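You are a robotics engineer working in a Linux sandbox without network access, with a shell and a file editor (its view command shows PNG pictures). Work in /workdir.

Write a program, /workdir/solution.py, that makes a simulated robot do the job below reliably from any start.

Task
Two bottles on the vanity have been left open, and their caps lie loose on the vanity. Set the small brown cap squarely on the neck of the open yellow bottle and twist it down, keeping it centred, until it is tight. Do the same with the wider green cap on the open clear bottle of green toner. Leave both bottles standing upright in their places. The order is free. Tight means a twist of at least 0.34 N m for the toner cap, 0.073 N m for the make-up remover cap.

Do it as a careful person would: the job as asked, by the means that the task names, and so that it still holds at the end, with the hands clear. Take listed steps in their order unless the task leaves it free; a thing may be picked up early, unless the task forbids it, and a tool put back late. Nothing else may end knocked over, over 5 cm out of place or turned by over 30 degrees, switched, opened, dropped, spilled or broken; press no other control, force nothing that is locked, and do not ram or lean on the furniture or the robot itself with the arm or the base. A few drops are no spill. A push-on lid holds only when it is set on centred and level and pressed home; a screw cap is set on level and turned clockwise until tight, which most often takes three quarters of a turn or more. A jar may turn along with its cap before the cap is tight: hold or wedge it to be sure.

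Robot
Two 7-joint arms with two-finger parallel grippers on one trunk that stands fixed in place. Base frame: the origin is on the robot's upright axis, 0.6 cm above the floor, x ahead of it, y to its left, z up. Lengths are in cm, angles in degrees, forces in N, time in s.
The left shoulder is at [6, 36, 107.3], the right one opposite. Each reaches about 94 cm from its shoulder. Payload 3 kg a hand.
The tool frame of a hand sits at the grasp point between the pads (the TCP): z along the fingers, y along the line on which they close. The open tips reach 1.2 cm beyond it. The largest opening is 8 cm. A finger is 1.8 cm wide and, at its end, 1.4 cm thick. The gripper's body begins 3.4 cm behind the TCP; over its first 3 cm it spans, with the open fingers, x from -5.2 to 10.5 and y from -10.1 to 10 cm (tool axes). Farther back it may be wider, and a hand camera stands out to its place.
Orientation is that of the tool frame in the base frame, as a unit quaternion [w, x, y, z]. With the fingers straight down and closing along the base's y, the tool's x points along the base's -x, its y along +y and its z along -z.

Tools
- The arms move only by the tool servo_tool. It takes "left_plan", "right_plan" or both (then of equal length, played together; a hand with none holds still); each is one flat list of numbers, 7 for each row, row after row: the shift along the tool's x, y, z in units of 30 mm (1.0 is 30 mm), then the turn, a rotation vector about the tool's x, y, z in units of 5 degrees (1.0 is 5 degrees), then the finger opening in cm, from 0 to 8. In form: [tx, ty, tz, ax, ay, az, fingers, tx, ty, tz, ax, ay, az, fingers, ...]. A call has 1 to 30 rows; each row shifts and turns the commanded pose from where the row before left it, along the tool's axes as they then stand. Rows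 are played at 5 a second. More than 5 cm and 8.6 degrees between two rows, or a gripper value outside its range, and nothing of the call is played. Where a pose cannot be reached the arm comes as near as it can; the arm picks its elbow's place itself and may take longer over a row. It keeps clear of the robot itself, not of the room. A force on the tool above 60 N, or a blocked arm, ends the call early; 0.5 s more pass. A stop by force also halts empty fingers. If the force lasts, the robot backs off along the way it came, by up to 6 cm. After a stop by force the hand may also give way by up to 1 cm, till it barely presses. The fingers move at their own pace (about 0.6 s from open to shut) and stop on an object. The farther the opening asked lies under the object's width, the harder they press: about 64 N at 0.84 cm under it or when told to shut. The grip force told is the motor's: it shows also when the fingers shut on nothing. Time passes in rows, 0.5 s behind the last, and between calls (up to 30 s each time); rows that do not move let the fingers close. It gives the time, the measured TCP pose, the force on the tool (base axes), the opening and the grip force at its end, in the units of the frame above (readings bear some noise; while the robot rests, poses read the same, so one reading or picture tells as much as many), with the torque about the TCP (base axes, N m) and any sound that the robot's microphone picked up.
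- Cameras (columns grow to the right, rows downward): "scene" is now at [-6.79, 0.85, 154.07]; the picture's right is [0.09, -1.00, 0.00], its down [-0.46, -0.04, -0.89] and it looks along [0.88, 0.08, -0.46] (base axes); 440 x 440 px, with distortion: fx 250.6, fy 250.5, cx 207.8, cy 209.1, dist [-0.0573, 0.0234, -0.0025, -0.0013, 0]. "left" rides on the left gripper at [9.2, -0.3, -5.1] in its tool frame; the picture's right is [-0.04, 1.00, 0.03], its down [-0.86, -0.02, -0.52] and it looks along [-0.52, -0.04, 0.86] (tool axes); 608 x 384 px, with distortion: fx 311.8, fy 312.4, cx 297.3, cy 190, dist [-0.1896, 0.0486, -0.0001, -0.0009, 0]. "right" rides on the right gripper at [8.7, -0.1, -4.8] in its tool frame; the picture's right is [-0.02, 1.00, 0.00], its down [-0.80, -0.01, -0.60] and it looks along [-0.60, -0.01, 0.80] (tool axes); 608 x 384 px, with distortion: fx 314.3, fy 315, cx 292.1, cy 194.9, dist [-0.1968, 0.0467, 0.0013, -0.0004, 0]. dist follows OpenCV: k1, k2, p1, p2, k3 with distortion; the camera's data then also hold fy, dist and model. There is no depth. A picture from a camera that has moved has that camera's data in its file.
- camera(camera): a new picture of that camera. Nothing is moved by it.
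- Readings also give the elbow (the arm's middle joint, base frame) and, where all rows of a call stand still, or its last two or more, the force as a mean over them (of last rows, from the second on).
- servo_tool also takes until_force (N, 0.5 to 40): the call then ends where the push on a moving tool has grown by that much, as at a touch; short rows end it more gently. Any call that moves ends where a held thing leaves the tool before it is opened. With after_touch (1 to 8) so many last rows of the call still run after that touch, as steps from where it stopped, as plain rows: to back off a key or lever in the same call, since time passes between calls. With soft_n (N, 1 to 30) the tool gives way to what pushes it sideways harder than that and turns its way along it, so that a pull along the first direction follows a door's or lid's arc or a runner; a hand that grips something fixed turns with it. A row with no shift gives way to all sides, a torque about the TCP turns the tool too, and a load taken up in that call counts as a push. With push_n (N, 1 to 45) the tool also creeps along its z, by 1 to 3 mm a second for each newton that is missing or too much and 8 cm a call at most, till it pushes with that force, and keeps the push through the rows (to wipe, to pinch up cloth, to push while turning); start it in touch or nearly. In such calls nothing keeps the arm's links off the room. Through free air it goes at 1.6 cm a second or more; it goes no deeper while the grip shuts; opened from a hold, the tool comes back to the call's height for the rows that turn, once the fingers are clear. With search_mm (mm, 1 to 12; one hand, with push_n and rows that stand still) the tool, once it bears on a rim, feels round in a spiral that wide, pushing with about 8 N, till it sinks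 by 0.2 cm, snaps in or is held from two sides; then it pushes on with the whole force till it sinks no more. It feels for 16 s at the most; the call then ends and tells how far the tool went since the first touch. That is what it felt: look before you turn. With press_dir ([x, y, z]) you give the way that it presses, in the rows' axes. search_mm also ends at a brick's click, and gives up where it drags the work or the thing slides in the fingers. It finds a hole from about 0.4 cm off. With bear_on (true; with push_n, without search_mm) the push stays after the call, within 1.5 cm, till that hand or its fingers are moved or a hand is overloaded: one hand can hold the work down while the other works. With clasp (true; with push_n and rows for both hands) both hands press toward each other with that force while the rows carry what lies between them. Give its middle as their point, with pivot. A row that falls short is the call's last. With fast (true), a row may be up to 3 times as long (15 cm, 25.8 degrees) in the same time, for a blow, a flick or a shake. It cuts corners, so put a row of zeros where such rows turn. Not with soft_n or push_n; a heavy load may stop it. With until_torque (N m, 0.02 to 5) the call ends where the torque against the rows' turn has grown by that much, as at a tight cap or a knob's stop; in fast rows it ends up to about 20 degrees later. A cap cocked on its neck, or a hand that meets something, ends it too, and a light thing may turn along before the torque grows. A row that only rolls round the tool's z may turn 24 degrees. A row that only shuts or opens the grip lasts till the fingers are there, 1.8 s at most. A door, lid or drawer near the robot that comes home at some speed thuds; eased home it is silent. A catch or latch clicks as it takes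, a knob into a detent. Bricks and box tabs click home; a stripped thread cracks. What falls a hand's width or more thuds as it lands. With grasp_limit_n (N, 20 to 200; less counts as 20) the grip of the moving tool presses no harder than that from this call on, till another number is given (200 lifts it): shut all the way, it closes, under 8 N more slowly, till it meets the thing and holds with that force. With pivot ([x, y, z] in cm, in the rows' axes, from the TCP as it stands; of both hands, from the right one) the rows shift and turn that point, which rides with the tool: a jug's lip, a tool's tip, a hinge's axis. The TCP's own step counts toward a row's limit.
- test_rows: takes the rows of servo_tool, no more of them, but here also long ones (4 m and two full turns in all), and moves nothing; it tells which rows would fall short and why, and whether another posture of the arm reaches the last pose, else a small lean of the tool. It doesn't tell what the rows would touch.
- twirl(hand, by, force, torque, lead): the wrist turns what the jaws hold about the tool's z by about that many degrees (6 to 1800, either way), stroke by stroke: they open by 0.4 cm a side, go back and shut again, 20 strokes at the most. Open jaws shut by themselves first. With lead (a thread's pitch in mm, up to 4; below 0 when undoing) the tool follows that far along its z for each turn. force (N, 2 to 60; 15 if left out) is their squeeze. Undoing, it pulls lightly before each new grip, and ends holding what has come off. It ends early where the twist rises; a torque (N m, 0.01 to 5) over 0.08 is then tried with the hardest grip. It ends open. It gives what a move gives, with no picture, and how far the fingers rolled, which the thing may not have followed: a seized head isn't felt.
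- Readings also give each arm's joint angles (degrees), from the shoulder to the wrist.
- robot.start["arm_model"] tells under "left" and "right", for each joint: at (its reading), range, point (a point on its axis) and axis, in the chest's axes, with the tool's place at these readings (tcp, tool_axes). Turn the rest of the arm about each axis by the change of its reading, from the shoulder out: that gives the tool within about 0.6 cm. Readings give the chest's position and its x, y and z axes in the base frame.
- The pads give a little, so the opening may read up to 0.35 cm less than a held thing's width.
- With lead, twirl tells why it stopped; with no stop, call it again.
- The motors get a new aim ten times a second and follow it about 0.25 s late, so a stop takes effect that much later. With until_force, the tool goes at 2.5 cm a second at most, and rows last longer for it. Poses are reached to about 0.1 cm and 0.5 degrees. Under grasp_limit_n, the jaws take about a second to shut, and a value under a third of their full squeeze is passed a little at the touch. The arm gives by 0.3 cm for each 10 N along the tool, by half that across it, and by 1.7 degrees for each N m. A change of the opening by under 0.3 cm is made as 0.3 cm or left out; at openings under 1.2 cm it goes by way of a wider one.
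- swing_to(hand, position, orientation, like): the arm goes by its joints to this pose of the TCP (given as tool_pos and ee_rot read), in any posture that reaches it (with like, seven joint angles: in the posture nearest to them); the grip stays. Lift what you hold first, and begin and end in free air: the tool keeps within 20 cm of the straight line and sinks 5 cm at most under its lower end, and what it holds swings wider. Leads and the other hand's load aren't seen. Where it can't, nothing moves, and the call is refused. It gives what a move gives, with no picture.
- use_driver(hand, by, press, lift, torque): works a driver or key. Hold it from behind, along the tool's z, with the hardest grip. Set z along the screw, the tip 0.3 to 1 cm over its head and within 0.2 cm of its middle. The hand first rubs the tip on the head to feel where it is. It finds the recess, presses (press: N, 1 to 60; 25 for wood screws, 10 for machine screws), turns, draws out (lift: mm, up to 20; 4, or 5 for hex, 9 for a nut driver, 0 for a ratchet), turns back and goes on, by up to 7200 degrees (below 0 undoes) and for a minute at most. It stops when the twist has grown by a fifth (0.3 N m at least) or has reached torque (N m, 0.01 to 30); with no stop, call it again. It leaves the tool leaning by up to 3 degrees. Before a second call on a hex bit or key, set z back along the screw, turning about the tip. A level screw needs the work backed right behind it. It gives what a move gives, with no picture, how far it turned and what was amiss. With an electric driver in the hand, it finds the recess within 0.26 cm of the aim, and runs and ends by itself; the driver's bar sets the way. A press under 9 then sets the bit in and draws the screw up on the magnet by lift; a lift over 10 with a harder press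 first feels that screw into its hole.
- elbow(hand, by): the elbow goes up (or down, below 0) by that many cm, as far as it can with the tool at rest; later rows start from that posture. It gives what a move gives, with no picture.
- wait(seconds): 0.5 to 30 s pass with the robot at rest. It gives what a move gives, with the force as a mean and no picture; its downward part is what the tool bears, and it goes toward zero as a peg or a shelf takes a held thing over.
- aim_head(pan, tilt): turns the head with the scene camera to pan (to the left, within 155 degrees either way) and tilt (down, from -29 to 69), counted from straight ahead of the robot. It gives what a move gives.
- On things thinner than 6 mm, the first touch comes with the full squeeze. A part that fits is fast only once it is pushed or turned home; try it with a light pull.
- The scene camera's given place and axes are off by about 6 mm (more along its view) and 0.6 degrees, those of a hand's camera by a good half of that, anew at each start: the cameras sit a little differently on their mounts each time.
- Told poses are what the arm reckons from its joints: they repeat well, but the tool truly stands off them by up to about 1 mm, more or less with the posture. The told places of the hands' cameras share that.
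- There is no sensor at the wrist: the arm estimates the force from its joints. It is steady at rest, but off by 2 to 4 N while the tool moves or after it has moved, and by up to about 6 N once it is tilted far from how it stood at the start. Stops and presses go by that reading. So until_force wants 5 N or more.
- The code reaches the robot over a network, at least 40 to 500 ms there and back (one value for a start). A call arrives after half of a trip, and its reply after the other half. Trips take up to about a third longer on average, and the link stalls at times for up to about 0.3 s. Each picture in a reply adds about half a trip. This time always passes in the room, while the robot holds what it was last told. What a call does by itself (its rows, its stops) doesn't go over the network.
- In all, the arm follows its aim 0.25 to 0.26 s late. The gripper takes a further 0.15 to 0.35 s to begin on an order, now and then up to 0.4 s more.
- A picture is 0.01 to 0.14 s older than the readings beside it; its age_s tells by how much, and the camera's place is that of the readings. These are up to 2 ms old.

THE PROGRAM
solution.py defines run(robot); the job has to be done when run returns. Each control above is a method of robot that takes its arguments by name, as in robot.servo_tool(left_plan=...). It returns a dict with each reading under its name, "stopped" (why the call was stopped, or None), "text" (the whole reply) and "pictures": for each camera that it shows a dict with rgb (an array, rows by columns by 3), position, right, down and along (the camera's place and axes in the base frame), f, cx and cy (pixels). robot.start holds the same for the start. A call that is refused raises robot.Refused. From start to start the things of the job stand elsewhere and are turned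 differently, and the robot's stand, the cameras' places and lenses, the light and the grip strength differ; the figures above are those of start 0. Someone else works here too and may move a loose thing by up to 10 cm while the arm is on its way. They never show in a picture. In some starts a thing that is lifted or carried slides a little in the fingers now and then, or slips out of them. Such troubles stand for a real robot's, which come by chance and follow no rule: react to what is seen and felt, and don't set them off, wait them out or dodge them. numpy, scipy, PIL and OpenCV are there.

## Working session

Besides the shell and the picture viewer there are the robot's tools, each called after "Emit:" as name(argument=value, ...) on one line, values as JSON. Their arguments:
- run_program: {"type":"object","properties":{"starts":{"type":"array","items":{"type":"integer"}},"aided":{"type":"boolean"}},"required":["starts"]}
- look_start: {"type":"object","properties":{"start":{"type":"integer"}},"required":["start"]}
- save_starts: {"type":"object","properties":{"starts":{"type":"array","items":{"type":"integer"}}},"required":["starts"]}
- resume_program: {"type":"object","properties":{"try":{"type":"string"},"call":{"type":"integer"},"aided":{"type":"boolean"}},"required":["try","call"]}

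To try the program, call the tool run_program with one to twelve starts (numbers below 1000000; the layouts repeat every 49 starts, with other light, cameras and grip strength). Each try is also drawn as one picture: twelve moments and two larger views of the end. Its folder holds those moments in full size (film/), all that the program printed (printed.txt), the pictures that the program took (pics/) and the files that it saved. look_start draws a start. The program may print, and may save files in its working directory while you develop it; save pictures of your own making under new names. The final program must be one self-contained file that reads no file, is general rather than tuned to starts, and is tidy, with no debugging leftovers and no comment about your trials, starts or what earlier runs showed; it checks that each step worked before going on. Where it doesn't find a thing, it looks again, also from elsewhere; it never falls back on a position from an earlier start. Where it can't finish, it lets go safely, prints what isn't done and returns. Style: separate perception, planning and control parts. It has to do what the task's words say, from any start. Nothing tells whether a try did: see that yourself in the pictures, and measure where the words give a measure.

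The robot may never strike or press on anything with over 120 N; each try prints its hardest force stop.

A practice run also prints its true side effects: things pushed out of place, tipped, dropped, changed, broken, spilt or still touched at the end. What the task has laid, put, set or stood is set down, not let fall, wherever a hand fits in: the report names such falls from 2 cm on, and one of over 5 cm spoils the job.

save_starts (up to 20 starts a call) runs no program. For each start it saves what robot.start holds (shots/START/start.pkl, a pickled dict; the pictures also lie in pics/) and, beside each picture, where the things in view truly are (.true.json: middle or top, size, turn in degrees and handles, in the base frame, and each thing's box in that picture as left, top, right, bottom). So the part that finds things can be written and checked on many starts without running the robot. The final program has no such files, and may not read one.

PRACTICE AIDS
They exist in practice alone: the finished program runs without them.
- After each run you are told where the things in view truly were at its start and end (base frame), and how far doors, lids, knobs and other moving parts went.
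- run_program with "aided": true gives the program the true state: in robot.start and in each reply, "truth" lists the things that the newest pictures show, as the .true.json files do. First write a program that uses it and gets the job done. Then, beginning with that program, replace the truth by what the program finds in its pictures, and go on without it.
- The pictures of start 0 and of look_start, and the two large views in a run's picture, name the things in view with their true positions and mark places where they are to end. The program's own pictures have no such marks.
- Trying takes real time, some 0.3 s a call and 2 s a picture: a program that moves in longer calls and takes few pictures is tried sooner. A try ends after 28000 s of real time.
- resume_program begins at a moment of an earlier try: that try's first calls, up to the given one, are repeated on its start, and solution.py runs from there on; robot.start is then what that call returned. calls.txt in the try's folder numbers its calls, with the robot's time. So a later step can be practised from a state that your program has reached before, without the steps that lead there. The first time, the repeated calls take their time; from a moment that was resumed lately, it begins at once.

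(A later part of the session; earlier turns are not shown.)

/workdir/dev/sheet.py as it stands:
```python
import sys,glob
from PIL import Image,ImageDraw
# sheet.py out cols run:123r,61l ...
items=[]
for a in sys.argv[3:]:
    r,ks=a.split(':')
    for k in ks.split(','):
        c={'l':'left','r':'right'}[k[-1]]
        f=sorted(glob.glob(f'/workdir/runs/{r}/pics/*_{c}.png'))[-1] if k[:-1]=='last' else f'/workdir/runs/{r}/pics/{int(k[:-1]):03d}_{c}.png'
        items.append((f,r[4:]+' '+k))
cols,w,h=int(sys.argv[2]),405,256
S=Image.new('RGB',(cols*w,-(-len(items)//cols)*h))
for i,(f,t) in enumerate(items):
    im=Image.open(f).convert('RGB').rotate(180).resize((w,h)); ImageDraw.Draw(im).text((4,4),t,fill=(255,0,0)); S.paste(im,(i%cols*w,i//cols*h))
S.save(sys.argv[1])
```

Emit:
run_program(starts=[14736,14737,14738,14739,14740,14741,14742,14743,14744,14745,14746,14747])

```text
start 14736: the program ran to its end; ended at 589 s after 291 calls; force stops 0; side effects: none; picture: runs/061_start14736/film.png
truly, at the start (base frame, cm): make-up remover bottle middle [83.3, 6.1, 92.9], turned 167.0 degrees; toner bottle middle [73.5, 4.9, 93.7], turned 66.0 degrees; make-up remover cap middle [63.9, -14.7, 86.5], turned -95.0 degrees; mascara middle [93.2, -17.7, 117.6], turned -95.0 degrees; emery board middle [92.7, -0.9, 114.1], turned 86.0 degrees; lipstick cap middle [92.8, -15.6, 116.8], turned -125.0 degrees; lipstick middle [92.8, -15.6, 115.1], turned -125.0 degrees; lipstick cap middle [93.5, -13.6, 116.8], turned -125.0 degrees; lipstick cap middle [93.4, -11.4, 116.8], turned -125.0 degrees; lipstick middle [93.5, -13.6, 115.1], turned -125.0 degrees; toner cap middle [58.4, -4.6, 86.6], turned -95.0 degrees; lipstick middle [93.4, -11.4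, 115.1], turned -125.0 degrees; lash serum cap middle [96.7, -16.0, 123.9], turned -125.0 degrees
truly, at the end (base frame, cm): make-up remover bottle middle [83.4, 6.0, 92.9], turned 167.0 degrees; toner bottle middle [73.4, 4.4, 93.7], turned 66.0 degrees; toner cap middle [73.4, 4.4, 101.0], turned 47.0 degrees; make-up remover cap middle [83.4, 6.0, 100.4], turned 51.0 degrees; tail comb middle [75.8, -18.4, 85.5], turned 174.0 degrees; eye pencil middle [70.9, -10.4, 85.8], turned -13.0 degrees; mascara middle [93.2, -17.7, 117.6], turned -95.0 degrees
truly, parts that move: tweezers arm turns from 0 (shut) to 5 (open) degrees: -0 at the start, -0 to -0 on the way, -0 at the end; tweezers arm turns from 0 (shut) to 5 (open) degrees: -0 at the start, -0 to -0 on the way, -0 at the end; blush compact lid turns from 0 (shut) to 125 (open) degrees: -0 at the start, -0 to -0 on the way, -0 at the end; blush compact lid turns from 0 (shut) to 125 (open) degrees: -0 at the start, -0 to -0 on the way, -0 at the end; organiser wide upper drawer slides from 0 (shut) to 102 (open) mm: 0.7 at the start, 0.7 to 0.7 on the way, 0.7 at the end; blush compact lid turns from 0 (shut) to 125 (open) degrees: -0 at the start, -0 to -0 on the way, -0 at the end; tweezers arm turns from 0 (shut) to 5 (open) degrees: -0 at the start, -0 to -0 on the way, -0 at the end; right sink stopper slides from 0 (shut) to 14 (open) mm: 14 at the start, 14 to 14 on the way, 14 at the end
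The green cap stopped against 0.55 N m after 271 degrees.
The brown cap stopped against 0.25 N m after 261 degrees.
Both caps are tight and both bottles are back.

start 14737: the program ran to its end; ended at 566 s after 311 calls; force stops 0; side effects: none; picture: runs/061_start14737/film.png
truly, at the start (base frame, cm): make-up remover bottle middle [76.2, 8.7, 93.7], turned -130.0 degrees; toner bottle middle [64.0, 11.0, 94.5], turned 177.0 degrees; lipstick middle [88.5, -11.1, 116.8], turned -122.0 degrees; lipstick middle [89.1, -9.0, 116.8], turned -122.0 degrees; lipstick cap middle [89.1, -9.0, 118.5], turned -122.0 degrees; lipstick middle [88.9, -6.7, 116.8], turned -122.0 degrees; lipstick cap middle [88.9, -6.7, 118.5], turned -122.0 degrees; false lashes box middle [89.1, -8.7, 104.9], turned -92.0 degrees; lip gloss middle [91.6, -12.3, 109.4], turned -2.0 degrees; eye cream tube middle [89.1, -2.5, 117.9], turned -104.0 degrees; mascara middle [91.6, -10.1, 109.3], turned -2.0 degrees; lash serum bottle middle [92.7, -11.4, 119.2], turned -122.0 degrees; lip gloss middle [91.7, -8.0, 109.4], turned -2.0 degrees; organiser small upper drawer middle [92.4, -9.2, 109.4], slid to 0.03 (shut 0.0, open 10.5); mascara middle [91.8, -5.8, 109.3], turned -2.0 degrees; foundation box middle [93.2, -7.4, 119.8], turned -100.0 degrees
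truly, at the end (base frame, cm): make-up remover bottle middle [76.2, 8.7, 93.7], turned -125.0 degrees; toner bottle middle [64.0, 11.0, 94.5], turned 164.0 degrees; toner cap middle [64.0, 11.0, 101.8], turned 97.0 degrees; make-up remover cap middle [76.2, 8.7, 101.2], turned 53.0 degrees; emery board middle [87.7, 4.6, 115.9], turned 90.0 degrees
truly, parts that move: organiser small upper drawer slides from 0 (shut) to 105 (open) mm: 0.3 at the start, 0.3 to 0.3 on the way, 0.3 at the end; tweezers arm turns from 0 (shut) to 5 (open) degrees: -0 at the start, -0 to -0 on the way, -0 at the end; tweezers arm turns from 0 (shut) to 5 (open) degrees: -0 at the start, -0 to -0 on the way, -0 at the end; blush compact lid turns from 0 (shut) to 125 (open) degrees: -0 at the start, -0 to -0 on the way, -0 at the end; blush compact lid turns from 0 (shut) to 125 (open) degrees: -0 at the start, -0 to -0 on the way, -0 at the end; blush compact lid turns from 0 (shut) to 125 (open) degrees: -0 at the start, -0 to -0 on the way, -0 at the end; organiser wide upper drawer slides from 0 (shut) to 105 (open) mm: 0.3 at the start, 0.3 to 0.3 on the way, 0.3 at the end; eyeshadow quad lid turns from 0 (shut) to 125 (open) degrees: -0 at the start, -0 to -0 on the way, -0 at the end
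The green cap stopped against 0.55 N m after 271 degrees.
The brown cap stopped against 0.25 N m after 272 degrees.
Both caps are tight and both bottles are back.

start 14738: the program ran to its end; ended at 689 s after 356 calls; force stops 0; side effects: none; picture: runs/061_start14738/film.png
truly, at the start (base frame, cm): make-up remover bottle middle [80.8, 7.5, 93.3], turned 125.0 degrees; toner bottle middle [68.5, 7.2, 94.1], turned 76.0 degrees; mascara middle [88.5, -14.2, 119.0], turned -93.0 degrees; lipstick cap middle [88.0, -12.1, 118.2], turned -123.0 degrees; lipstick middle [88.0, -12.1, 116.5], turned -123.0 degrees; lipstick cap middle [88.6, -10.0, 118.2], turned -123.0 degrees; lipstick middle [88.6, -10.0, 116.5], turned -123.0 degrees; lipstick cap middle [88.4, -7.7, 118.2], turned -123.0 degrees; lash serum cap middle [92.1, -12.3, 125.2], turned -123.0 degrees; lipstick middle [88.4, -7.7, 116.5], turned -123.0 degrees; lip mask box middle [92.3, -14.5, 116.7], turned -93.0 degrees; lash serum bottle middle [92.1, -12.3, 118.9], turned -123.0 degrees; eye cream tube middle [88.6, -3.7, 117.7], turned -105.0 degrees; foundation box middle [92.5, -8.5, 120.4], turned -101.0 degrees; lip gloss middle [90.9, -13.6, 109.1], turned -3.0 degrees; mascara middle [91.0, -11.4, 109.1], turned -3.0 degrees
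truly, at the end (base frame, cm): make-up remover bottle middle [80.7, 7.3, 93.3], turned 123.0 degrees; toner bottle middle [68.6, 7.4, 94.1], turned 70.0 degrees; toner cap middle [68.6, 7.4, 101.3], turned 27.0 degrees; make-up remover cap middle [80.7, 7.3, 100.7], turned 70.0 degrees; emery board middle [87.3, 3.1, 115.5], turned 90.0 degrees; tail comb middle [70.7, -14.7, 85.9], turned 176.0 degrees
truly, parts that move: tweezers arm turns from 0 (shut) to 5 (open) degrees: -0 at the start, -0 to -0 on the way, -0 at the end; tweezers arm turns from 0 (shut) to 5 (open) degrees: -0 at the start, -0 to -0 on the way, -0 at the end; tweezers arm turns from 0 (shut) to 5 (open) degrees: -0 at the start, -0 to -0 on the way, -0 at the end; blush compact lid turns from 0 (shut) to 125 (open) degrees: -0 at the start, -0 to -0 on the way, -0 at the end; blush compact lid turns from 0 (shut) to 125 (open) degrees: -0 at the start, -0 to -0 on the way, -0 at the end; organiser wide upper drawer slides from 0 (shut) to 105 (open) mm: 0 at the start, 0 to 0 on the way, 0 at the end; eyeshadow quad lid turns from 0 (shut) to 125 (open) degrees: -0 at the start, -0 to -0 on the way, -0 at the end; right sink stopper slides from 0 (shut) to 14 (open) mm: 14 at the start, 14 to 14 on the way, 14 at the end
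The green cap stopped against 0.55 N m after 272 degrees.
close bottle: the right hand did not arrive (stopped in row 6 (right hand): the held thing left the tool; the commanded pose is now the measured one)
close bottle: the right hand did not arrive (stopped in row 9 (right hand): the held thing left the tool; the commanded pose is now the measured one)
The brown cap stopped against 0.25 N m after 272 degrees.
Both caps are tight and both bottles are back.

start 14739: the program ran to its end; ended at 578 s after 291 calls; force stops 0; side effects: none; picture: runs/061_start14739/film.png
truly, at the start (base frame, cm): make-up remover bottle middle [80.9, 0.7, 94.4], turned -96.0 degrees; toner bottle middle [67.0, 3.0, 95.2], turned 133.0 degrees; lipstick cap middle [89.8, -18.8, 119.4], turned -125.0 degrees; mascara middle [90.1, -21.0, 120.2], turned -95.0 degrees; make-up remover cap middle [60.0, -17.4, 88.0], turned -96.0 degrees; lipstick middle [89.8, -18.8, 117.7], turned -125.0 degrees; lipstick cap middle [90.4, -16.7, 119.4], turned -125.0 degrees; lipstick cap middle [90.0, -14.6, 119.4], turned -125.0 degrees; lipstick middle [90.4, -16.7, 117.7], turned -125.0 degrees; lipstick middle [90.0, -14.6, 117.7], turned -125.0 degrees; toner cap middle [55.0, -6.8, 88.1], turned -93.0 degrees; eye cream tube middle [90.8, -10.4, 119.1], turned -106.0 degrees; emery board middle [89.5, -3.4, 116.8], turned 89.0 degrees; lash serum cap middle [93.8, -19.3, 126.5], turned -125.0 degrees; eye pencil middle [66.6, -13.0, 87.2], turned -13.0 degrees; lash serum bottle middle [93.8, -19.3, 120.1], turned -125.0 degrees
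truly, at the end (base frame, cm): make-up remover bottle middle [80.9, 0.7, 94.4], turned -97.0 degrees; toner bottle middle [67.1, 2.9, 95.2], turned 130.0 degrees; toner cap middle [67.1, 2.9, 102.4], turned 37.0 degrees; tail comb middle [71.7, -20.7, 87.0], turned 174.0 degrees
truly, parts that move: tweezers arm turns from 0 (shut) to 5 (open) degrees: -0 at the start, -0 to -0 on the way, -0 at the end; tweezers arm turns from 0 (shut) to 5 (open) degrees: -0 at the start, -0 to -0 on the way, -0 at the end; blush compact lid turns from 0 (shut) to 125 (open) degrees: -0 at the start, -0 to -0 on the way, -0 at the end; lens case left lid turns from 0 (shut) to 120 (open) degrees: -0 at the start, -0 to -0 on the way, -0 at the end; tweezers arm turns from 0 (shut) to 5 (open) degrees: -0 at the start, -0 to -0 on the way, -0 at the end; organiser small upper drawer slides from 0 (shut) to 106 (open) mm: 1.7 at the start, 1.7 to 1.7 on the way, 1.7 at the end; blush compact lid turns from 0 (shut) to 125 (open) degrees: -0 at the start, -0 to -0 on the way, -0 at the end; blush compact lid turns from 0 (shut) to 125 (open) degrees: -0 at the start, -0 to -0 on the way, -0 at the end
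The green cap stopped against 0.55 N m after 261 degrees.
The brown cap stopped against 0.25 N m after 271 degrees.
Both caps are tight and both bottles are back.

start 14740: the program ran to its end; ended at 575 s after 318 calls; force stops 0; side effects: none; picture: runs/061_start14740/film.png
truly, at the start (base frame, cm): make-up remover bottle middle [81.1, 4.5, 94.3], turned -6.0 degrees; toner bottle middle [62.9, 7.0, 95.1], turned 79.0 degrees; toner cap middle [54.9, -1.5, 88.0], turned -94.0 degrees; mascara middle [90.0, -13.5, 120.5], turned -90.0 degrees; make-up remover cap middle [60.6, -12.1, 87.9], turned -91.0 degrees; lipstick cap middle [89.5, -11.3, 119.7], turned -120.0 degrees; lipstick middle [89.5, -11.3, 118.0], turned -120.0 degrees; lipstick cap middle [90.0, -9.2, 119.7], turned -120.0 degrees; lipstick middle [90.0, -9.2, 118.0], turned -120.0 degrees; lipstick cap middle [89.7, -7.1, 119.7], turned -120.0 degrees; tweezers middle [66.0, 1.0, 87.2], turned -157.0 degrees; lipstick middle [89.7, -7.1, 118.0], turned -120.0 degrees; tweezers arm middle [66.2, 0.6, 87.2], turned to -0.0 degrees (shut 0.0, open 5.0); emery board middle [88.1, 3.6, 117.0], turned 91.0 degrees; lip mask box middle [93.6, -13.6, 118.2], turned -91.0 degrees; tweezers middle [65.1, -2.4, 87.2], turned -155.0 degrees
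truly, at the end (base frame, cm): make-up remover bottle middle [81.0, 4.8, 94.3], turned -8.0 degrees; toner bottle middle [62.7, 7.2, 95.1], turned 72.0 degrees; toner cap middle [62.7, 7.2, 102.4], turned 45.0 degrees; make-up remover cap middle [81.0, 4.8, 101.8], turned 54.0 degrees; tail comb middle [72.8, -14.8, 86.9], turned 178.0 degrees
truly, parts that move: tweezers arm turns from 0 (shut) to 5 (open) degrees: -0 at the start, -0 to -0 on the way, -0 at the end; tweezers arm turns from 0 (shut) to 5 (open) degrees: -0 at the start, -0 to -0 on the way, -0 at the end; tweezers arm turns from 0 (shut) to 5 (open) degrees: -0 at the start, -0 to -0 on the way, -0 at the end; blush compact lid turns from 0 (shut) to 125 (open) degrees: -0 at the start, -0 to -0 on the way, -0 at the end; organiser small upper drawer slides from 0 (shut) to 107 (open) mm: 0.7 at the start, 0.7 to 0.7 on the way, 0.7 at the end; blush compact lid turns from 0 (shut) to 125 (open) degrees: -0 at the start, -0 to -0 on the way, -0 at the end; blush compact lid turns from 0 (shut) to 125 (open) degrees: -0 at the start, -0 to -0 on the way, -0 at the end; organiser wide upper drawer slides from 0 (shut) to 107 (open) mm: 0.7 at the start, 0.7 to 0.7 on the way, 0.7 at the end
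The green cap stopped against 0.55 N m after 272 degrees.
The brown cap stopped against 0.25 N m after 261 degrees.
Both caps are tight and both bottles are back.

start 14741: the program ran to its end; ended at 532 s after 285 calls; force stops 0; side effects: none; picture: runs/061_start14741/film.png
truly, at the start (base frame, cm): make-up remover bottle middle [82.8, 8.6, 93.6], turned -3.0 degrees; toner bottle middle [74.9, 11.1, 94.4], turned 96.0 degrees; make-up remover cap middle [66.0, -10.4, 87.2], turned -88.0 degrees; toner cap middle [59.4, -1.1, 87.3], turned -82.0 degrees; emery board middle [93.0, 7.0, 116.2], turned 94.0 degrees; eye pencil middle [72.1, -5.3, 86.5], turned -6.0 degrees; tweezers arm middle [69.6, -0.9, 86.5], turned to -0.0 degrees (shut 0.0, open 5.0); tweezers middle [69.3, -0.5, 86.5], turned -152.0 degrees; mascara middle [97.4, 8.1, 109.7], turned 2.0 degrees; lip gloss middle [98.1, 7.5, 119.0], turned -88.0 degrees; tweezers middle [70.2, 3.0, 86.5], turned -154.0 degrees; blush compact lid middle [94.9, 5.4, 106.1], turned to -0.0 degrees (shut 0.0, open 125.0); blush compact middle [94.9, 5.4, 105.3], turned -92.0 degrees; tweezers arm middle [70.4, 2.6, 86.5], turned to -0.0 degrees (shut 0.0, open 5.0); lip gloss middle [95.5, 3.0, 119.0], turned -88.0 degrees; lipstick cap middle [95.0, -8.0, 118.9], turned -118.0 degrees
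truly, at the end (base frame, cm): make-up remover bottle middle [82.7, 8.8, 93.6], turned -2.0 degrees; toner bottle middle [75.1, 11.4, 94.4], turned 100.0 degrees; toner cap middle [75.1, 11.4, 101.7], turned 68.0 degrees; make-up remover cap middle [82.7, 8.8, 101.1], turned 58.0 degrees; tail comb middle [78.0, -12.7, 86.2], turned -179.0 degrees; eye pencil middle [72.1, -5.3, 86.5], turned -6.0 degrees
truly, parts that move: tweezers arm turns from 0 (shut) to 5 (open) degrees: -0 at the start, -0 to -0 on the way, -0 at the end; blush compact lid turns from 0 (shut) to 125 (open) degrees: -0 at the start, -0 to -0 on the way, -0 at the end; tweezers arm turns from 0 (shut) to 5 (open) degrees: -0 at the start, -0 to -0 on the way, -0 at the end; tweezers arm turns from 0 (shut) to 5 (open) degrees: -0 at the start, -0 to -0 on the way, -0 at the end; blush compact lid turns from 0 (shut) to 125 (open) degrees: -0 at the start, -0 to -0 on the way, -0 at the end; blush compact lid turns from 0 (shut) to 125 (open) degrees: -0 at the start, -0 to -0 on the way, -0 at the end; organiser wide upper drawer slides from 0 (shut) to 107 (open) mm: 0.1 at the start, 0.1 to 0.1 on the way, 0.1 at the end; powder compact lid turns from 0 (shut) to 125 (open) degrees: -0 at the start, -0 to -0 on the way, -0 at the end
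The green cap stopped against 0.55 N m after 271 degrees.
The brown cap stopped against 0.25 N m after 261 degrees.
Both caps are tight and both bottles are back.

start 14742: the program ran to its end; ended at 695 s after 320 calls; force stops 0; side effects: none; picture: runs/061_start14742/film.png
truly, at the start (base frame, cm): make-up remover bottle middle [81.7, 12.9, 94.0], turned 22.0 degrees; toner bottle middle [70.7, 12.0, 94.8], turned -87.0 degrees; make-up remover cap middle [67.6, -8.2, 87.6], turned -87.0 degrees; toner cap middle [60.6, 1.8, 87.7], turned -89.0 degrees; eye pencil middle [73.6, -2.9, 86.8], turned -5.0 degrees; tweezers arm middle [71.0, 1.3, 86.8], turned to -0.0 degrees (shut 0.0, open 5.0); tweezers middle [70.8, 1.7, 86.8], turned -151.0 degrees; tweezers arm middle [71.8, 4.7, 86.8], turned to -0.0 degrees (shut 0.0, open 5.0); tweezers middle [71.6, 5.1, 86.8], turned -153.0 degrees; emery board middle [94.8, 9.3, 116.2], turned 94.0 degrees; tail comb middle [79.6, -10.0, 86.6], turned -178.0 degrees; powder brush middle [80.6, -5.5, 87.9], turned 9.0 degrees; lipstick cap middle [96.9, -5.4, 118.9], turned -117.0 degrees
truly, at the end (base frame, cm): make-up remover bottle middle [81.6, 13.0, 94.0], turned 22.0 degrees; toner bottle middle [70.5, 11.9, 94.8], turned -86.0 degrees; toner cap middle [70.5, 11.9, 102.0], turned 37.0 degrees; make-up remover cap middle [81.6, 13.0, 101.4], turned 58.0 degrees; tail comb middle [79.6, -10.0, 86.6], turned -178.0 degrees
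truly, parts that move: tweezers arm turns from 0 (shut) to 5 (open) degrees: -0 at the start, -0 to -0 on the way, -0 at the end; tweezers arm turns from 0 (shut) to 5 (open) degrees: -0 at the start, -0 to -0 on the way, -0 at the end; tweezers arm turns from 0 (shut) to 5 (open) degrees: -0 at the start, -0 to -0 on the way, -0 at the end; blush compact lid turns from 0 (shut) to 125 (open) degrees: -0 at the start, -0 to -0 on the way, -0 at the end; blush compact lid turns from 0 (shut) to 125 (open) degrees: -0 at the start, -0 to -0 on the way, -0 at the end; right sink stopper slides from 0 (shut) to 14 (open) mm: 14 at the start, 14 to 14 on the way, 14 at the end; blush compact lid turns from 0 (shut) to 125 (open) degrees: -0 at the start, -0 to -0 on the way, -0 at the end; organiser wide upper drawer slides from 0 (shut) to 105 (open) mm: 0.3 at the start, 0.3 to 0.3 on the way, 0.3 at the end
The green cap stopped against 0.55 N m after 271 degrees.
The brown cap stopped against 0.25 N m after 272 degrees.
Both caps are tight and both bottles are back.

start 14743: the program ran to its end; ended at 539 s after 287 calls; force stops 0; side effects: none; picture: runs/061_start14743/film.png
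truly, at the start (base frame, cm): make-up remover bottle middle [73.3, 12.8, 93.0], turned -31.0 degrees; toner bottle middle [61.7, 16.7, 93.8], turned 2.0 degrees; lipstick cap middle [88.7, -2.2, 118.7], turned -117.0 degrees; mascara middle [89.4, -4.2, 119.5], turned -87.0 degrees; lipstick middle [88.7, -2.2, 117.0], turned -117.0 degrees; lipstick cap middle [88.6, 2.2, 118.7], turned -116.0 degrees; lipstick middle [89.1, 0.0, 117.0], turned -116.0 degrees; lipstick middle [88.6, 2.2, 117.0], turned -116.0 degrees; eye cream tube middle [88.4, 6.2, 118.2], turned -98.0 degrees; make-up remover cap middle [59.9, -5.6, 86.6], turned -86.0 degrees; lash serum bottle middle [92.8, -2.0, 119.4], turned -117.0 degrees; lip gloss middle [88.8, 8.9, 118.8], turned -86.0 degrees; emery board middle [86.2, 12.9, 116.1], turned 96.0 degrees; false lashes box middle [88.6, -0.2, 104.9], turned -86.0 degrees; lip gloss middle [91.6, -3.6, 109.4], turned 4.0 degrees; foundation box middle [92.8, 1.9, 119.9], turned -94.0 degrees
truly, at the end (base frame, cm): make-up remover bottle middle [73.3, 12.7, 93.0], turned -29.0 degrees; toner bottle middle [61.6, 16.8, 93.8], turned 0.0 degrees; toner cap middle [61.6, 16.8, 101.1], turned 51.0 degrees; make-up remover cap middle [73.3, 12.7, 100.5], turned 60.0 degrees; emery board middle [86.2, 12.9, 116.1], turned 96.0 degrees; mascara middle [90.2, 14.1, 109.5], turned 4.0 degrees; lip gloss middle [91.3, 13.5, 118.8], turned -86.0 degrees; blush compact lid middle [88.0, 11.4, 106.0], turned to -0.0 degrees (shut 0.0, open 125.0); blush compact middle [88.0, 11.4, 105.2], turned -90.0 degrees; lip gloss middle [88.8, 8.9, 118.8], turned -86.0 degrees; blush compact lid middle [88.0, 11.3, 104.4], turned to -0.0 degrees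 (shut 0.0, open 125.0); tweezers middle [63.9, 7.8, 85.9], turned -152.0 degrees; blush compact middle [88.0, 11.3, 103.6], turned -86.0 degrees; mascara middle [90.4, 11.8, 109.5], turned 4.0 degrees; tweezers arm middle [64.1, 7.4, 85.9], turned to -0.0 degrees (shut 0.0, open 5.0); eye pencil middle [93.5, 15.0, 120.8], turned -86.0 degrees
truly, parts that move: tweezers arm turns from 0 (shut) to 5 (open) degrees: -0 at the start, -0 to -0 on the way, -0 at the end; organiser small upper drawer slides from 0 (shut) to 109 (open) mm: 1.1 at the start, 1.1 to 1.1 on the way, 1.1 at the end; tweezers arm turns from 0 (shut) to 5 (open) degrees: -0 at the start, -0 to -0 on the way, -0 at the end; tweezers arm turns from 0 (shut) to 5 (open) degrees: -0 at the start, -0 to -0 on the way, -0 at the end; blush compact lid turns from 0 (shut) to 125 (open) degrees: -0 at the start, -0 to -0 on the way, -0 at the end; blush compact lid turns from 0 (shut) to 125 (open) degrees: -0 at the start, -0 to -0 on the way, -0 at the end; blush compact lid turns from 0 (shut) to 125 (open) degrees: -0 at the start, -0 to -0 on the way, -0 at the end; right sink stopper slides from 0 (shut) to 14 (open) mm: 14 at the start, 14 to 14 on the way, 14 at the end
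The green cap stopped against 0.55 N m after 272 degrees.
The brown cap stopped against 0.25 N m after 262 degrees.
Both caps are tight and both bottles are back.

start 14744: the program ran to its end; ended at 614 s after 311 calls; force stops 0; side effects: none; picture: runs/061_start14744/film.png
truly, at the start (base frame, cm): make-up remover bottle middle [74.0, 3.4, 93.4], turned 51.0 degrees; toner bottle middle [64.2, 6.2, 94.2], turned 111.0 degrees; mascara middle [88.1, -18.2, 119.1], turned -96.0 degrees; lipstick cap middle [87.8, -16.1, 118.3], turned -126.0 degrees; lipstick middle [87.8, -16.1, 116.6], turned -126.0 degrees; lipstick cap middle [88.3, -14.1, 118.3], turned -125.0 degrees; lipstick middle [88.3, -14.1, 116.6], turned -125.0 degrees; lip mask box middle [91.8, -18.7, 116.9], turned -96.0 degrees; lipstick cap middle [88.3, -11.7, 118.3], turned -126.0 degrees; lipstick middle [88.3, -11.7, 116.6], turned -126.0 degrees; lip gloss middle [90.2, -17.9, 109.2], turned -6.0 degrees; lash serum bottle middle [91.8, -16.6, 119.0], turned -126.0 degrees; lash serum cap middle [91.8, -16.6, 125.3], turned -126.0 degrees; mascara middle [90.4, -15.7, 109.1], turned -6.0 degrees; false lashes box middle [87.9, -14.1, 104.7], turned -96.0 degrees; organiser small upper drawer middle [91.2, -14.8, 109.2], slid to 0.04 (shut 0.0, open 10.5)
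truly, at the end (base frame, cm): make-up remover bottle middle [73.8, 3.4, 93.4], turned 54.0 degrees; toner bottle middle [64.0, 6.1, 94.2], turned 100.0 degrees; toner cap middle [64.0, 6.1, 101.4], turned 98.0 degrees; make-up remover cap middle [73.8, 3.4, 100.8], turned 42.0 degrees; tail comb middle [69.7, -18.1, 86.0], turned 173.0 degrees
truly, parts that move: organiser small upper drawer slides from 0 (shut) to 105 (open) mm: 0.4 at the start, 0.4 to 0.4 on the way, 0.4 at the end; tweezers arm turns from 0 (shut) to 5 (open) degrees: -0 at the start, -0 to -0 on the way, -0 at the end; tweezers arm turns from 0 (shut) to 5 (open) degrees: -0 at the start, -0 to -0 on the way, -0 at the end; blush compact lid turns from 0 (shut) to 125 (open) degrees: -0 at the start, -0 to -0 on the way, -0 at the end; tweezers arm turns from 0 (shut) to 5 (open) degrees: -0 at the start, -0 to -0 on the way, -0 at the end; blush compact lid turns from 0 (shut) to 125 (open) degrees: -0 at the start, -0 to -0 on the way, -0 at the end; blush compact lid turns from 0 (shut) to 125 (open) degrees: -0 at the start, -0 to -0 on the way, -0 at the end; right sink stopper slides from 0 (shut) to 14 (open) mm: 14 at the start, 14 to 14 on the way, 14 at the end
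The green cap stopped against 0.55 N m after 271 degrees.
The brown cap stopped against 0.25 N m after 262 degrees.
Both caps are tight and both bottles are back.

start 14745: the program ran to its end; ended at 569 s after 306 calls; force stops 0; side effects: none; picture: runs/061_start14745/film.png
truly, at the start (base frame, cm): make-up remover bottle middle [78.8, 20.4, 93.1], turned -155.0 degrees; toner bottle middle [66.9, 17.5, 93.9], turned 9.0 degrees; mascara middle [90.6, -0.7, 119.1], turned -84.0 degrees; emery board middle [86.8, 16.3, 115.6], turned 98.0 degrees; lipstick cap middle [89.8, 1.3, 118.3], turned -114.0 degrees; lipstick cap middle [90.1, 3.5, 118.3], turned -114.0 degrees; lipstick cap middle [89.6, 5.7, 118.3], turned -114.0 degrees; lipstick middle [89.6, 5.7, 116.6], turned -114.0 degrees; lash serum cap middle [93.9, 1.6, 125.3], turned -114.0 degrees; lip mask box middle [94.4, -0.4, 117.2], turned -84.0 degrees; mascara middle [91.1, 17.6, 109.1], turned 6.0 degrees; lash serum bottle middle [93.9, 1.6, 119.0], turned -114.0 degrees; lip gloss middle [91.8, 17.1, 118.4], turned -84.0 degrees; blush compact lid middle [88.8, 14.7, 105.9], turned to -0.0 degrees (shut 0.0, open 125.0); blush compact middle [88.9, 14.7, 105.1], turned -88.0 degrees; lip gloss middle [89.5, 12.4, 118.4], turned -84.0 degrees
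truly, at the end (base frame, cm): make-up remover bottle middle [78.8, 20.2, 93.1], turned -148.0 degrees; toner bottle middle [66.8, 17.6, 93.9], turned 10.0 degrees; toner cap middle [66.8, 17.6, 101.1], turned 53.0 degrees; make-up remover cap middle [78.8, 20.2, 100.5], turned 62.0 degrees; emery board middle [86.8, 16.3, 115.6], turned 98.0 degrees; lip gloss middle [91.8, 17.1, 118.4], turned -84.0 degrees; mascara middle [91.1, 17.6, 109.1], turned 6.0 degrees; lip gloss middle [89.5, 12.4, 118.4], turned -84.0 degrees; blush compact lid middle [88.8, 14.7, 105.9], turned to -0.0 degrees (shut 0.0, open 125.0); blush compact middle [88.9, 14.7, 105.1], turned -88.0 degrees; tweezers middle [65.8, 10.6, 85.9], turned -150.0 degrees; blush compact lid middle [88.8, 14.7, 104.3], turned to -0.0 degrees (shut 0.0, open 125.0); tweezers arm middle [66.1, 10.2, 85.9], turned to -0.0 degrees (shut 0.0, open 5.0); blush compact middle [88.9, 14.7, 103.4], turned -84.0 degrees; mascara middle [91.3, 15.4, 109.1], turned 6.0 degrees; eye cream tube middle [89.1, 9.7, 117.9], turned -96.0 degrees
truly, parts that move: blush compact lid turns from 0 (shut) to 125 (open) degrees: -0 at the start, -0 to -0 on the way, -0 at the end; organiser small upper drawer slides from 0 (shut) to 107 (open) mm: 0 at the start, 0 to 0 on the way, 0 at the end; tweezers arm turns from 0 (shut) to 5 (open) degrees: -0 at the start, -0 to -0 on the way, -0 at the end; tweezers arm turns from 0 (shut) to 5 (open) degrees: -0 at the start, -0 to -0 on the way, -0 at the end; tweezers arm turns from 0 (shut) to 5 (open) degrees: -0 at the start, -0 to -0 on the way, -0 at the end; blush compact lid turns from 0 (shut) to 125 (open) degrees: -0 at the start, -0 to -0 on the way, -0 at the end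; blush compact lid turns from 0 (shut) to 125 (open) degrees: -0 at the start, -0 to -0 on the way, -0 at the end; organiser wide upper drawer slides from 0 (shut) to 107 (open) mm: 0 at the start, 0 to 0 on the way, 0 at the end
The green cap stopped against 0.55 N m after 271 degrees.
The brown cap stopped against 0.25 N m after 272 degrees.
Both caps are tight and both bottles are back.

start 14746: the program ran to its end; ended at 568 s after 303 calls; force stops 0; side effects: none; picture: runs/061_start14746/film.png
truly, at the start (base frame, cm): make-up remover bottle middle [78.4, 9.5, 94.0], turned -20.0 degrees; toner bottle middle [71.3, 10.1, 94.8], turned 153.0 degrees; make-up remover cap middle [66.3, -12.1, 87.6], turned -87.0 degrees; toner cap middle [59.5, -0.6, 87.6], turned -92.0 degrees; eye pencil middle [72.5, -6.0, 86.8], turned -5.0 degrees; tweezers arm middle [70.1, -1.8, 86.8], turned to -0.0 degrees (shut 0.0, open 5.0); tweezers middle [69.9, -1.4, 86.8], turned -151.0 degrees; lipstick cap middle [94.1, -8.9, 118.2], turned -117.0 degrees; lipstick middle [94.1, -8.9, 116.5], turned -117.0 degrees; mascara middle [94.8, -11.1, 119.0], turned -87.0 degrees; lipstick cap middle [94.5, -6.7, 118.2], turned -117.0 degrees; lipstick middle [94.5, -6.7, 116.5], turned -117.0 degrees; lipstick cap middle [94.1, -4.4, 118.2], turned -117.0 degrees; lipstick middle [94.1, -4.4, 116.5], turned -117.0 degrees; tweezers arm middle [70.9, 1.7, 86.8], turned to -0.0 degrees (shut 0.0, open 5.0); powder brush middle [79.1, -8.6, 87.9], turned 9.0 degrees
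truly, at the end (base frame, cm): make-up remover bottle middle [78.4, 9.6, 94.0], turned -20.0 degrees; toner bottle middle [71.1, 10.3, 94.8], turned 154.0 degrees; toner cap middle [71.1, 10.3, 102.0], turned 94.0 degrees; make-up remover cap middle [78.4, 9.6, 101.4], turned 45.0 degrees; mascara middle [94.8, -11.1, 119.0], turned -87.0 degrees; tail comb middle [78.3, -13.1, 86.6], turned -178.0 degrees; lipstick middle [94.1, -8.9, 116.5], turned -117.0 degrees; lipstick cap middle [94.1, -8.9, 118.2], turned -117.0 degrees
truly, parts that move: tweezers arm turns from 0 (shut) to 5 (open) degrees: -0 at the start, -0 to -0 on the way, -0 at the end; tweezers arm turns from 0 (shut) to 5 (open) degrees: -0 at the start, -0 to -0 on the way, -0 at the end; tweezers arm turns from 0 (shut) to 5 (open) degrees: -0 at the start, -0 to -0 on the way, -0 at the end; blush compact lid turns from 0 (shut) to 125 (open) degrees: -0 at the start, -0 to -0 on the way, -0 at the end; organiser small upper drawer slides from 0 (shut) to 103 (open) mm: 0.2 at the start, 0.2 to 0.2 on the way, 0.2 at the end; blush compact lid turns from 0 (shut) to 125 (open) degrees: -0 at the start, -0 to -0 on the way, -0 at the end; blush compact lid turns from 0 (shut) to 125 (open) degrees: -0 at the start, -0 to -0 on the way, -0 at the end; organiser wide upper drawer slides from 0 (shut) to 103 (open) mm: 0.2 at the start, 0.2 to 0.2 on the way, 0.2 at the end
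The green cap stopped against 0.55 N m after 271 degrees.
The brown cap stopped against 0.25 N m after 272 degrees.
Both caps are tight and both bottles are back.

start 14747: the program ran to its end; ended at 597 s after 330 calls; force stops 0; side effects: none; picture: runs/061_start14747/film.png
truly, at the start (base frame, cm): make-up remover bottle middle [81.4, -0.6, 93.2], turned 159.0 degrees; toner bottle middle [74.5, 2.8, 94.0], turned -14.0 degrees; mascara middle [91.9, -21.0, 118.0], turned -96.0 degrees; lipstick cap middle [91.5, -19.0, 117.2], turned -126.0 degrees; lipstick middle [91.5, -19.0, 115.5], turned -126.0 degrees; lipstick cap middle [92.2, -17.0, 117.2], turned -126.0 degrees; lipstick cap middle [92.1, -14.8, 117.2], turned -126.0 degrees; lipstick middle [92.2, -17.0, 115.5], turned -126.0 degrees; lash serum cap middle [95.4, -19.4, 124.2], turned -126.0 degrees; lipstick middle [92.1, -14.8, 115.5], turned -126.0 degrees; lash serum bottle middle [95.4, -19.4, 117.9], turned -126.0 degrees; lip mask box middle [95.5, -21.5, 115.8], turned -96.0 degrees; eye cream tube middle [92.5, -11.1, 117.0], turned -108.0 degrees; foundation box middle [96.0, -15.8, 119.2], turned -104.0 degrees; lip gloss middle [94.1, -20.6, 108.2], turned -6.0 degrees; fixing spray cap middle [96.2, -11.7, 123.9], turned -116.0 degrees
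truly, at the end (base frame, cm): make-up remover bottle middle [81.2, -0.6, 93.2], turned 158.0 degrees; toner bottle middle [74.5, 2.8, 94.0], turned -18.0 degrees; toner cap middle [74.5, 2.8, 101.2], turned 41.0 degrees; lens case right lid middle [68.1, 62.2, 86.8], turned to -0.0 degrees (shut 0.0, open 120.0); tail comb middle [73.9, -21.2, 85.8], turned 173.0 degrees
truly, parts that move: tweezers arm turns from 0 (shut) to 5 (open) degrees: -0 at the start, -0 to -0 on the way, -0 at the end; tweezers arm turns from 0 (shut) to 5 (open) degrees: -0 at the start, -0 to -0 on the way, -0 at the end; lens case right lid turns from 0 (shut) to 120 (open) degrees: -0 at the start, -0 to -0 on the way, -0 at the end; tweezers arm turns from 0 (shut) to 5 (open) degrees: -0 at the start, -0 to -0 on the way, -0 at the end; organiser small upper drawer slides from 0 (shut) to 102 (open) mm: 0.6 at the start, 0.6 to 0.6 on the way, 0.6 at the end; blush compact lid turns from 0 (shut) to 125 (open) degrees: -0 at the start, -0 to -0 on the way, -0 at the end; blush compact lid turns from 0 (shut) to 125 (open) degrees: -0 at the start, -0 to -0 on the way, -0 at the end; organiser wide upper drawer slides from 0 (shut) to 102 (open) mm: 0.6 at the start, 0.6 to 0.6 on the way, 0.6 at the end
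close bottle: the right hand did not arrive (stopped in row 6 (right hand): the held thing left the tool; the commanded pose is now the measured one)
The green cap stopped against 0.55 N m after 271 degrees.
The brown cap stopped against 0.25 N m after 272 degrees.
Both caps are tight and both bottles are back.
```

```bash
cd /workdir && python3 dev/sheet.py dev/a.png 4 $(for d in runs/061_*; do echo $(basename $d):lastl; done)
```

```text
(no output)
```

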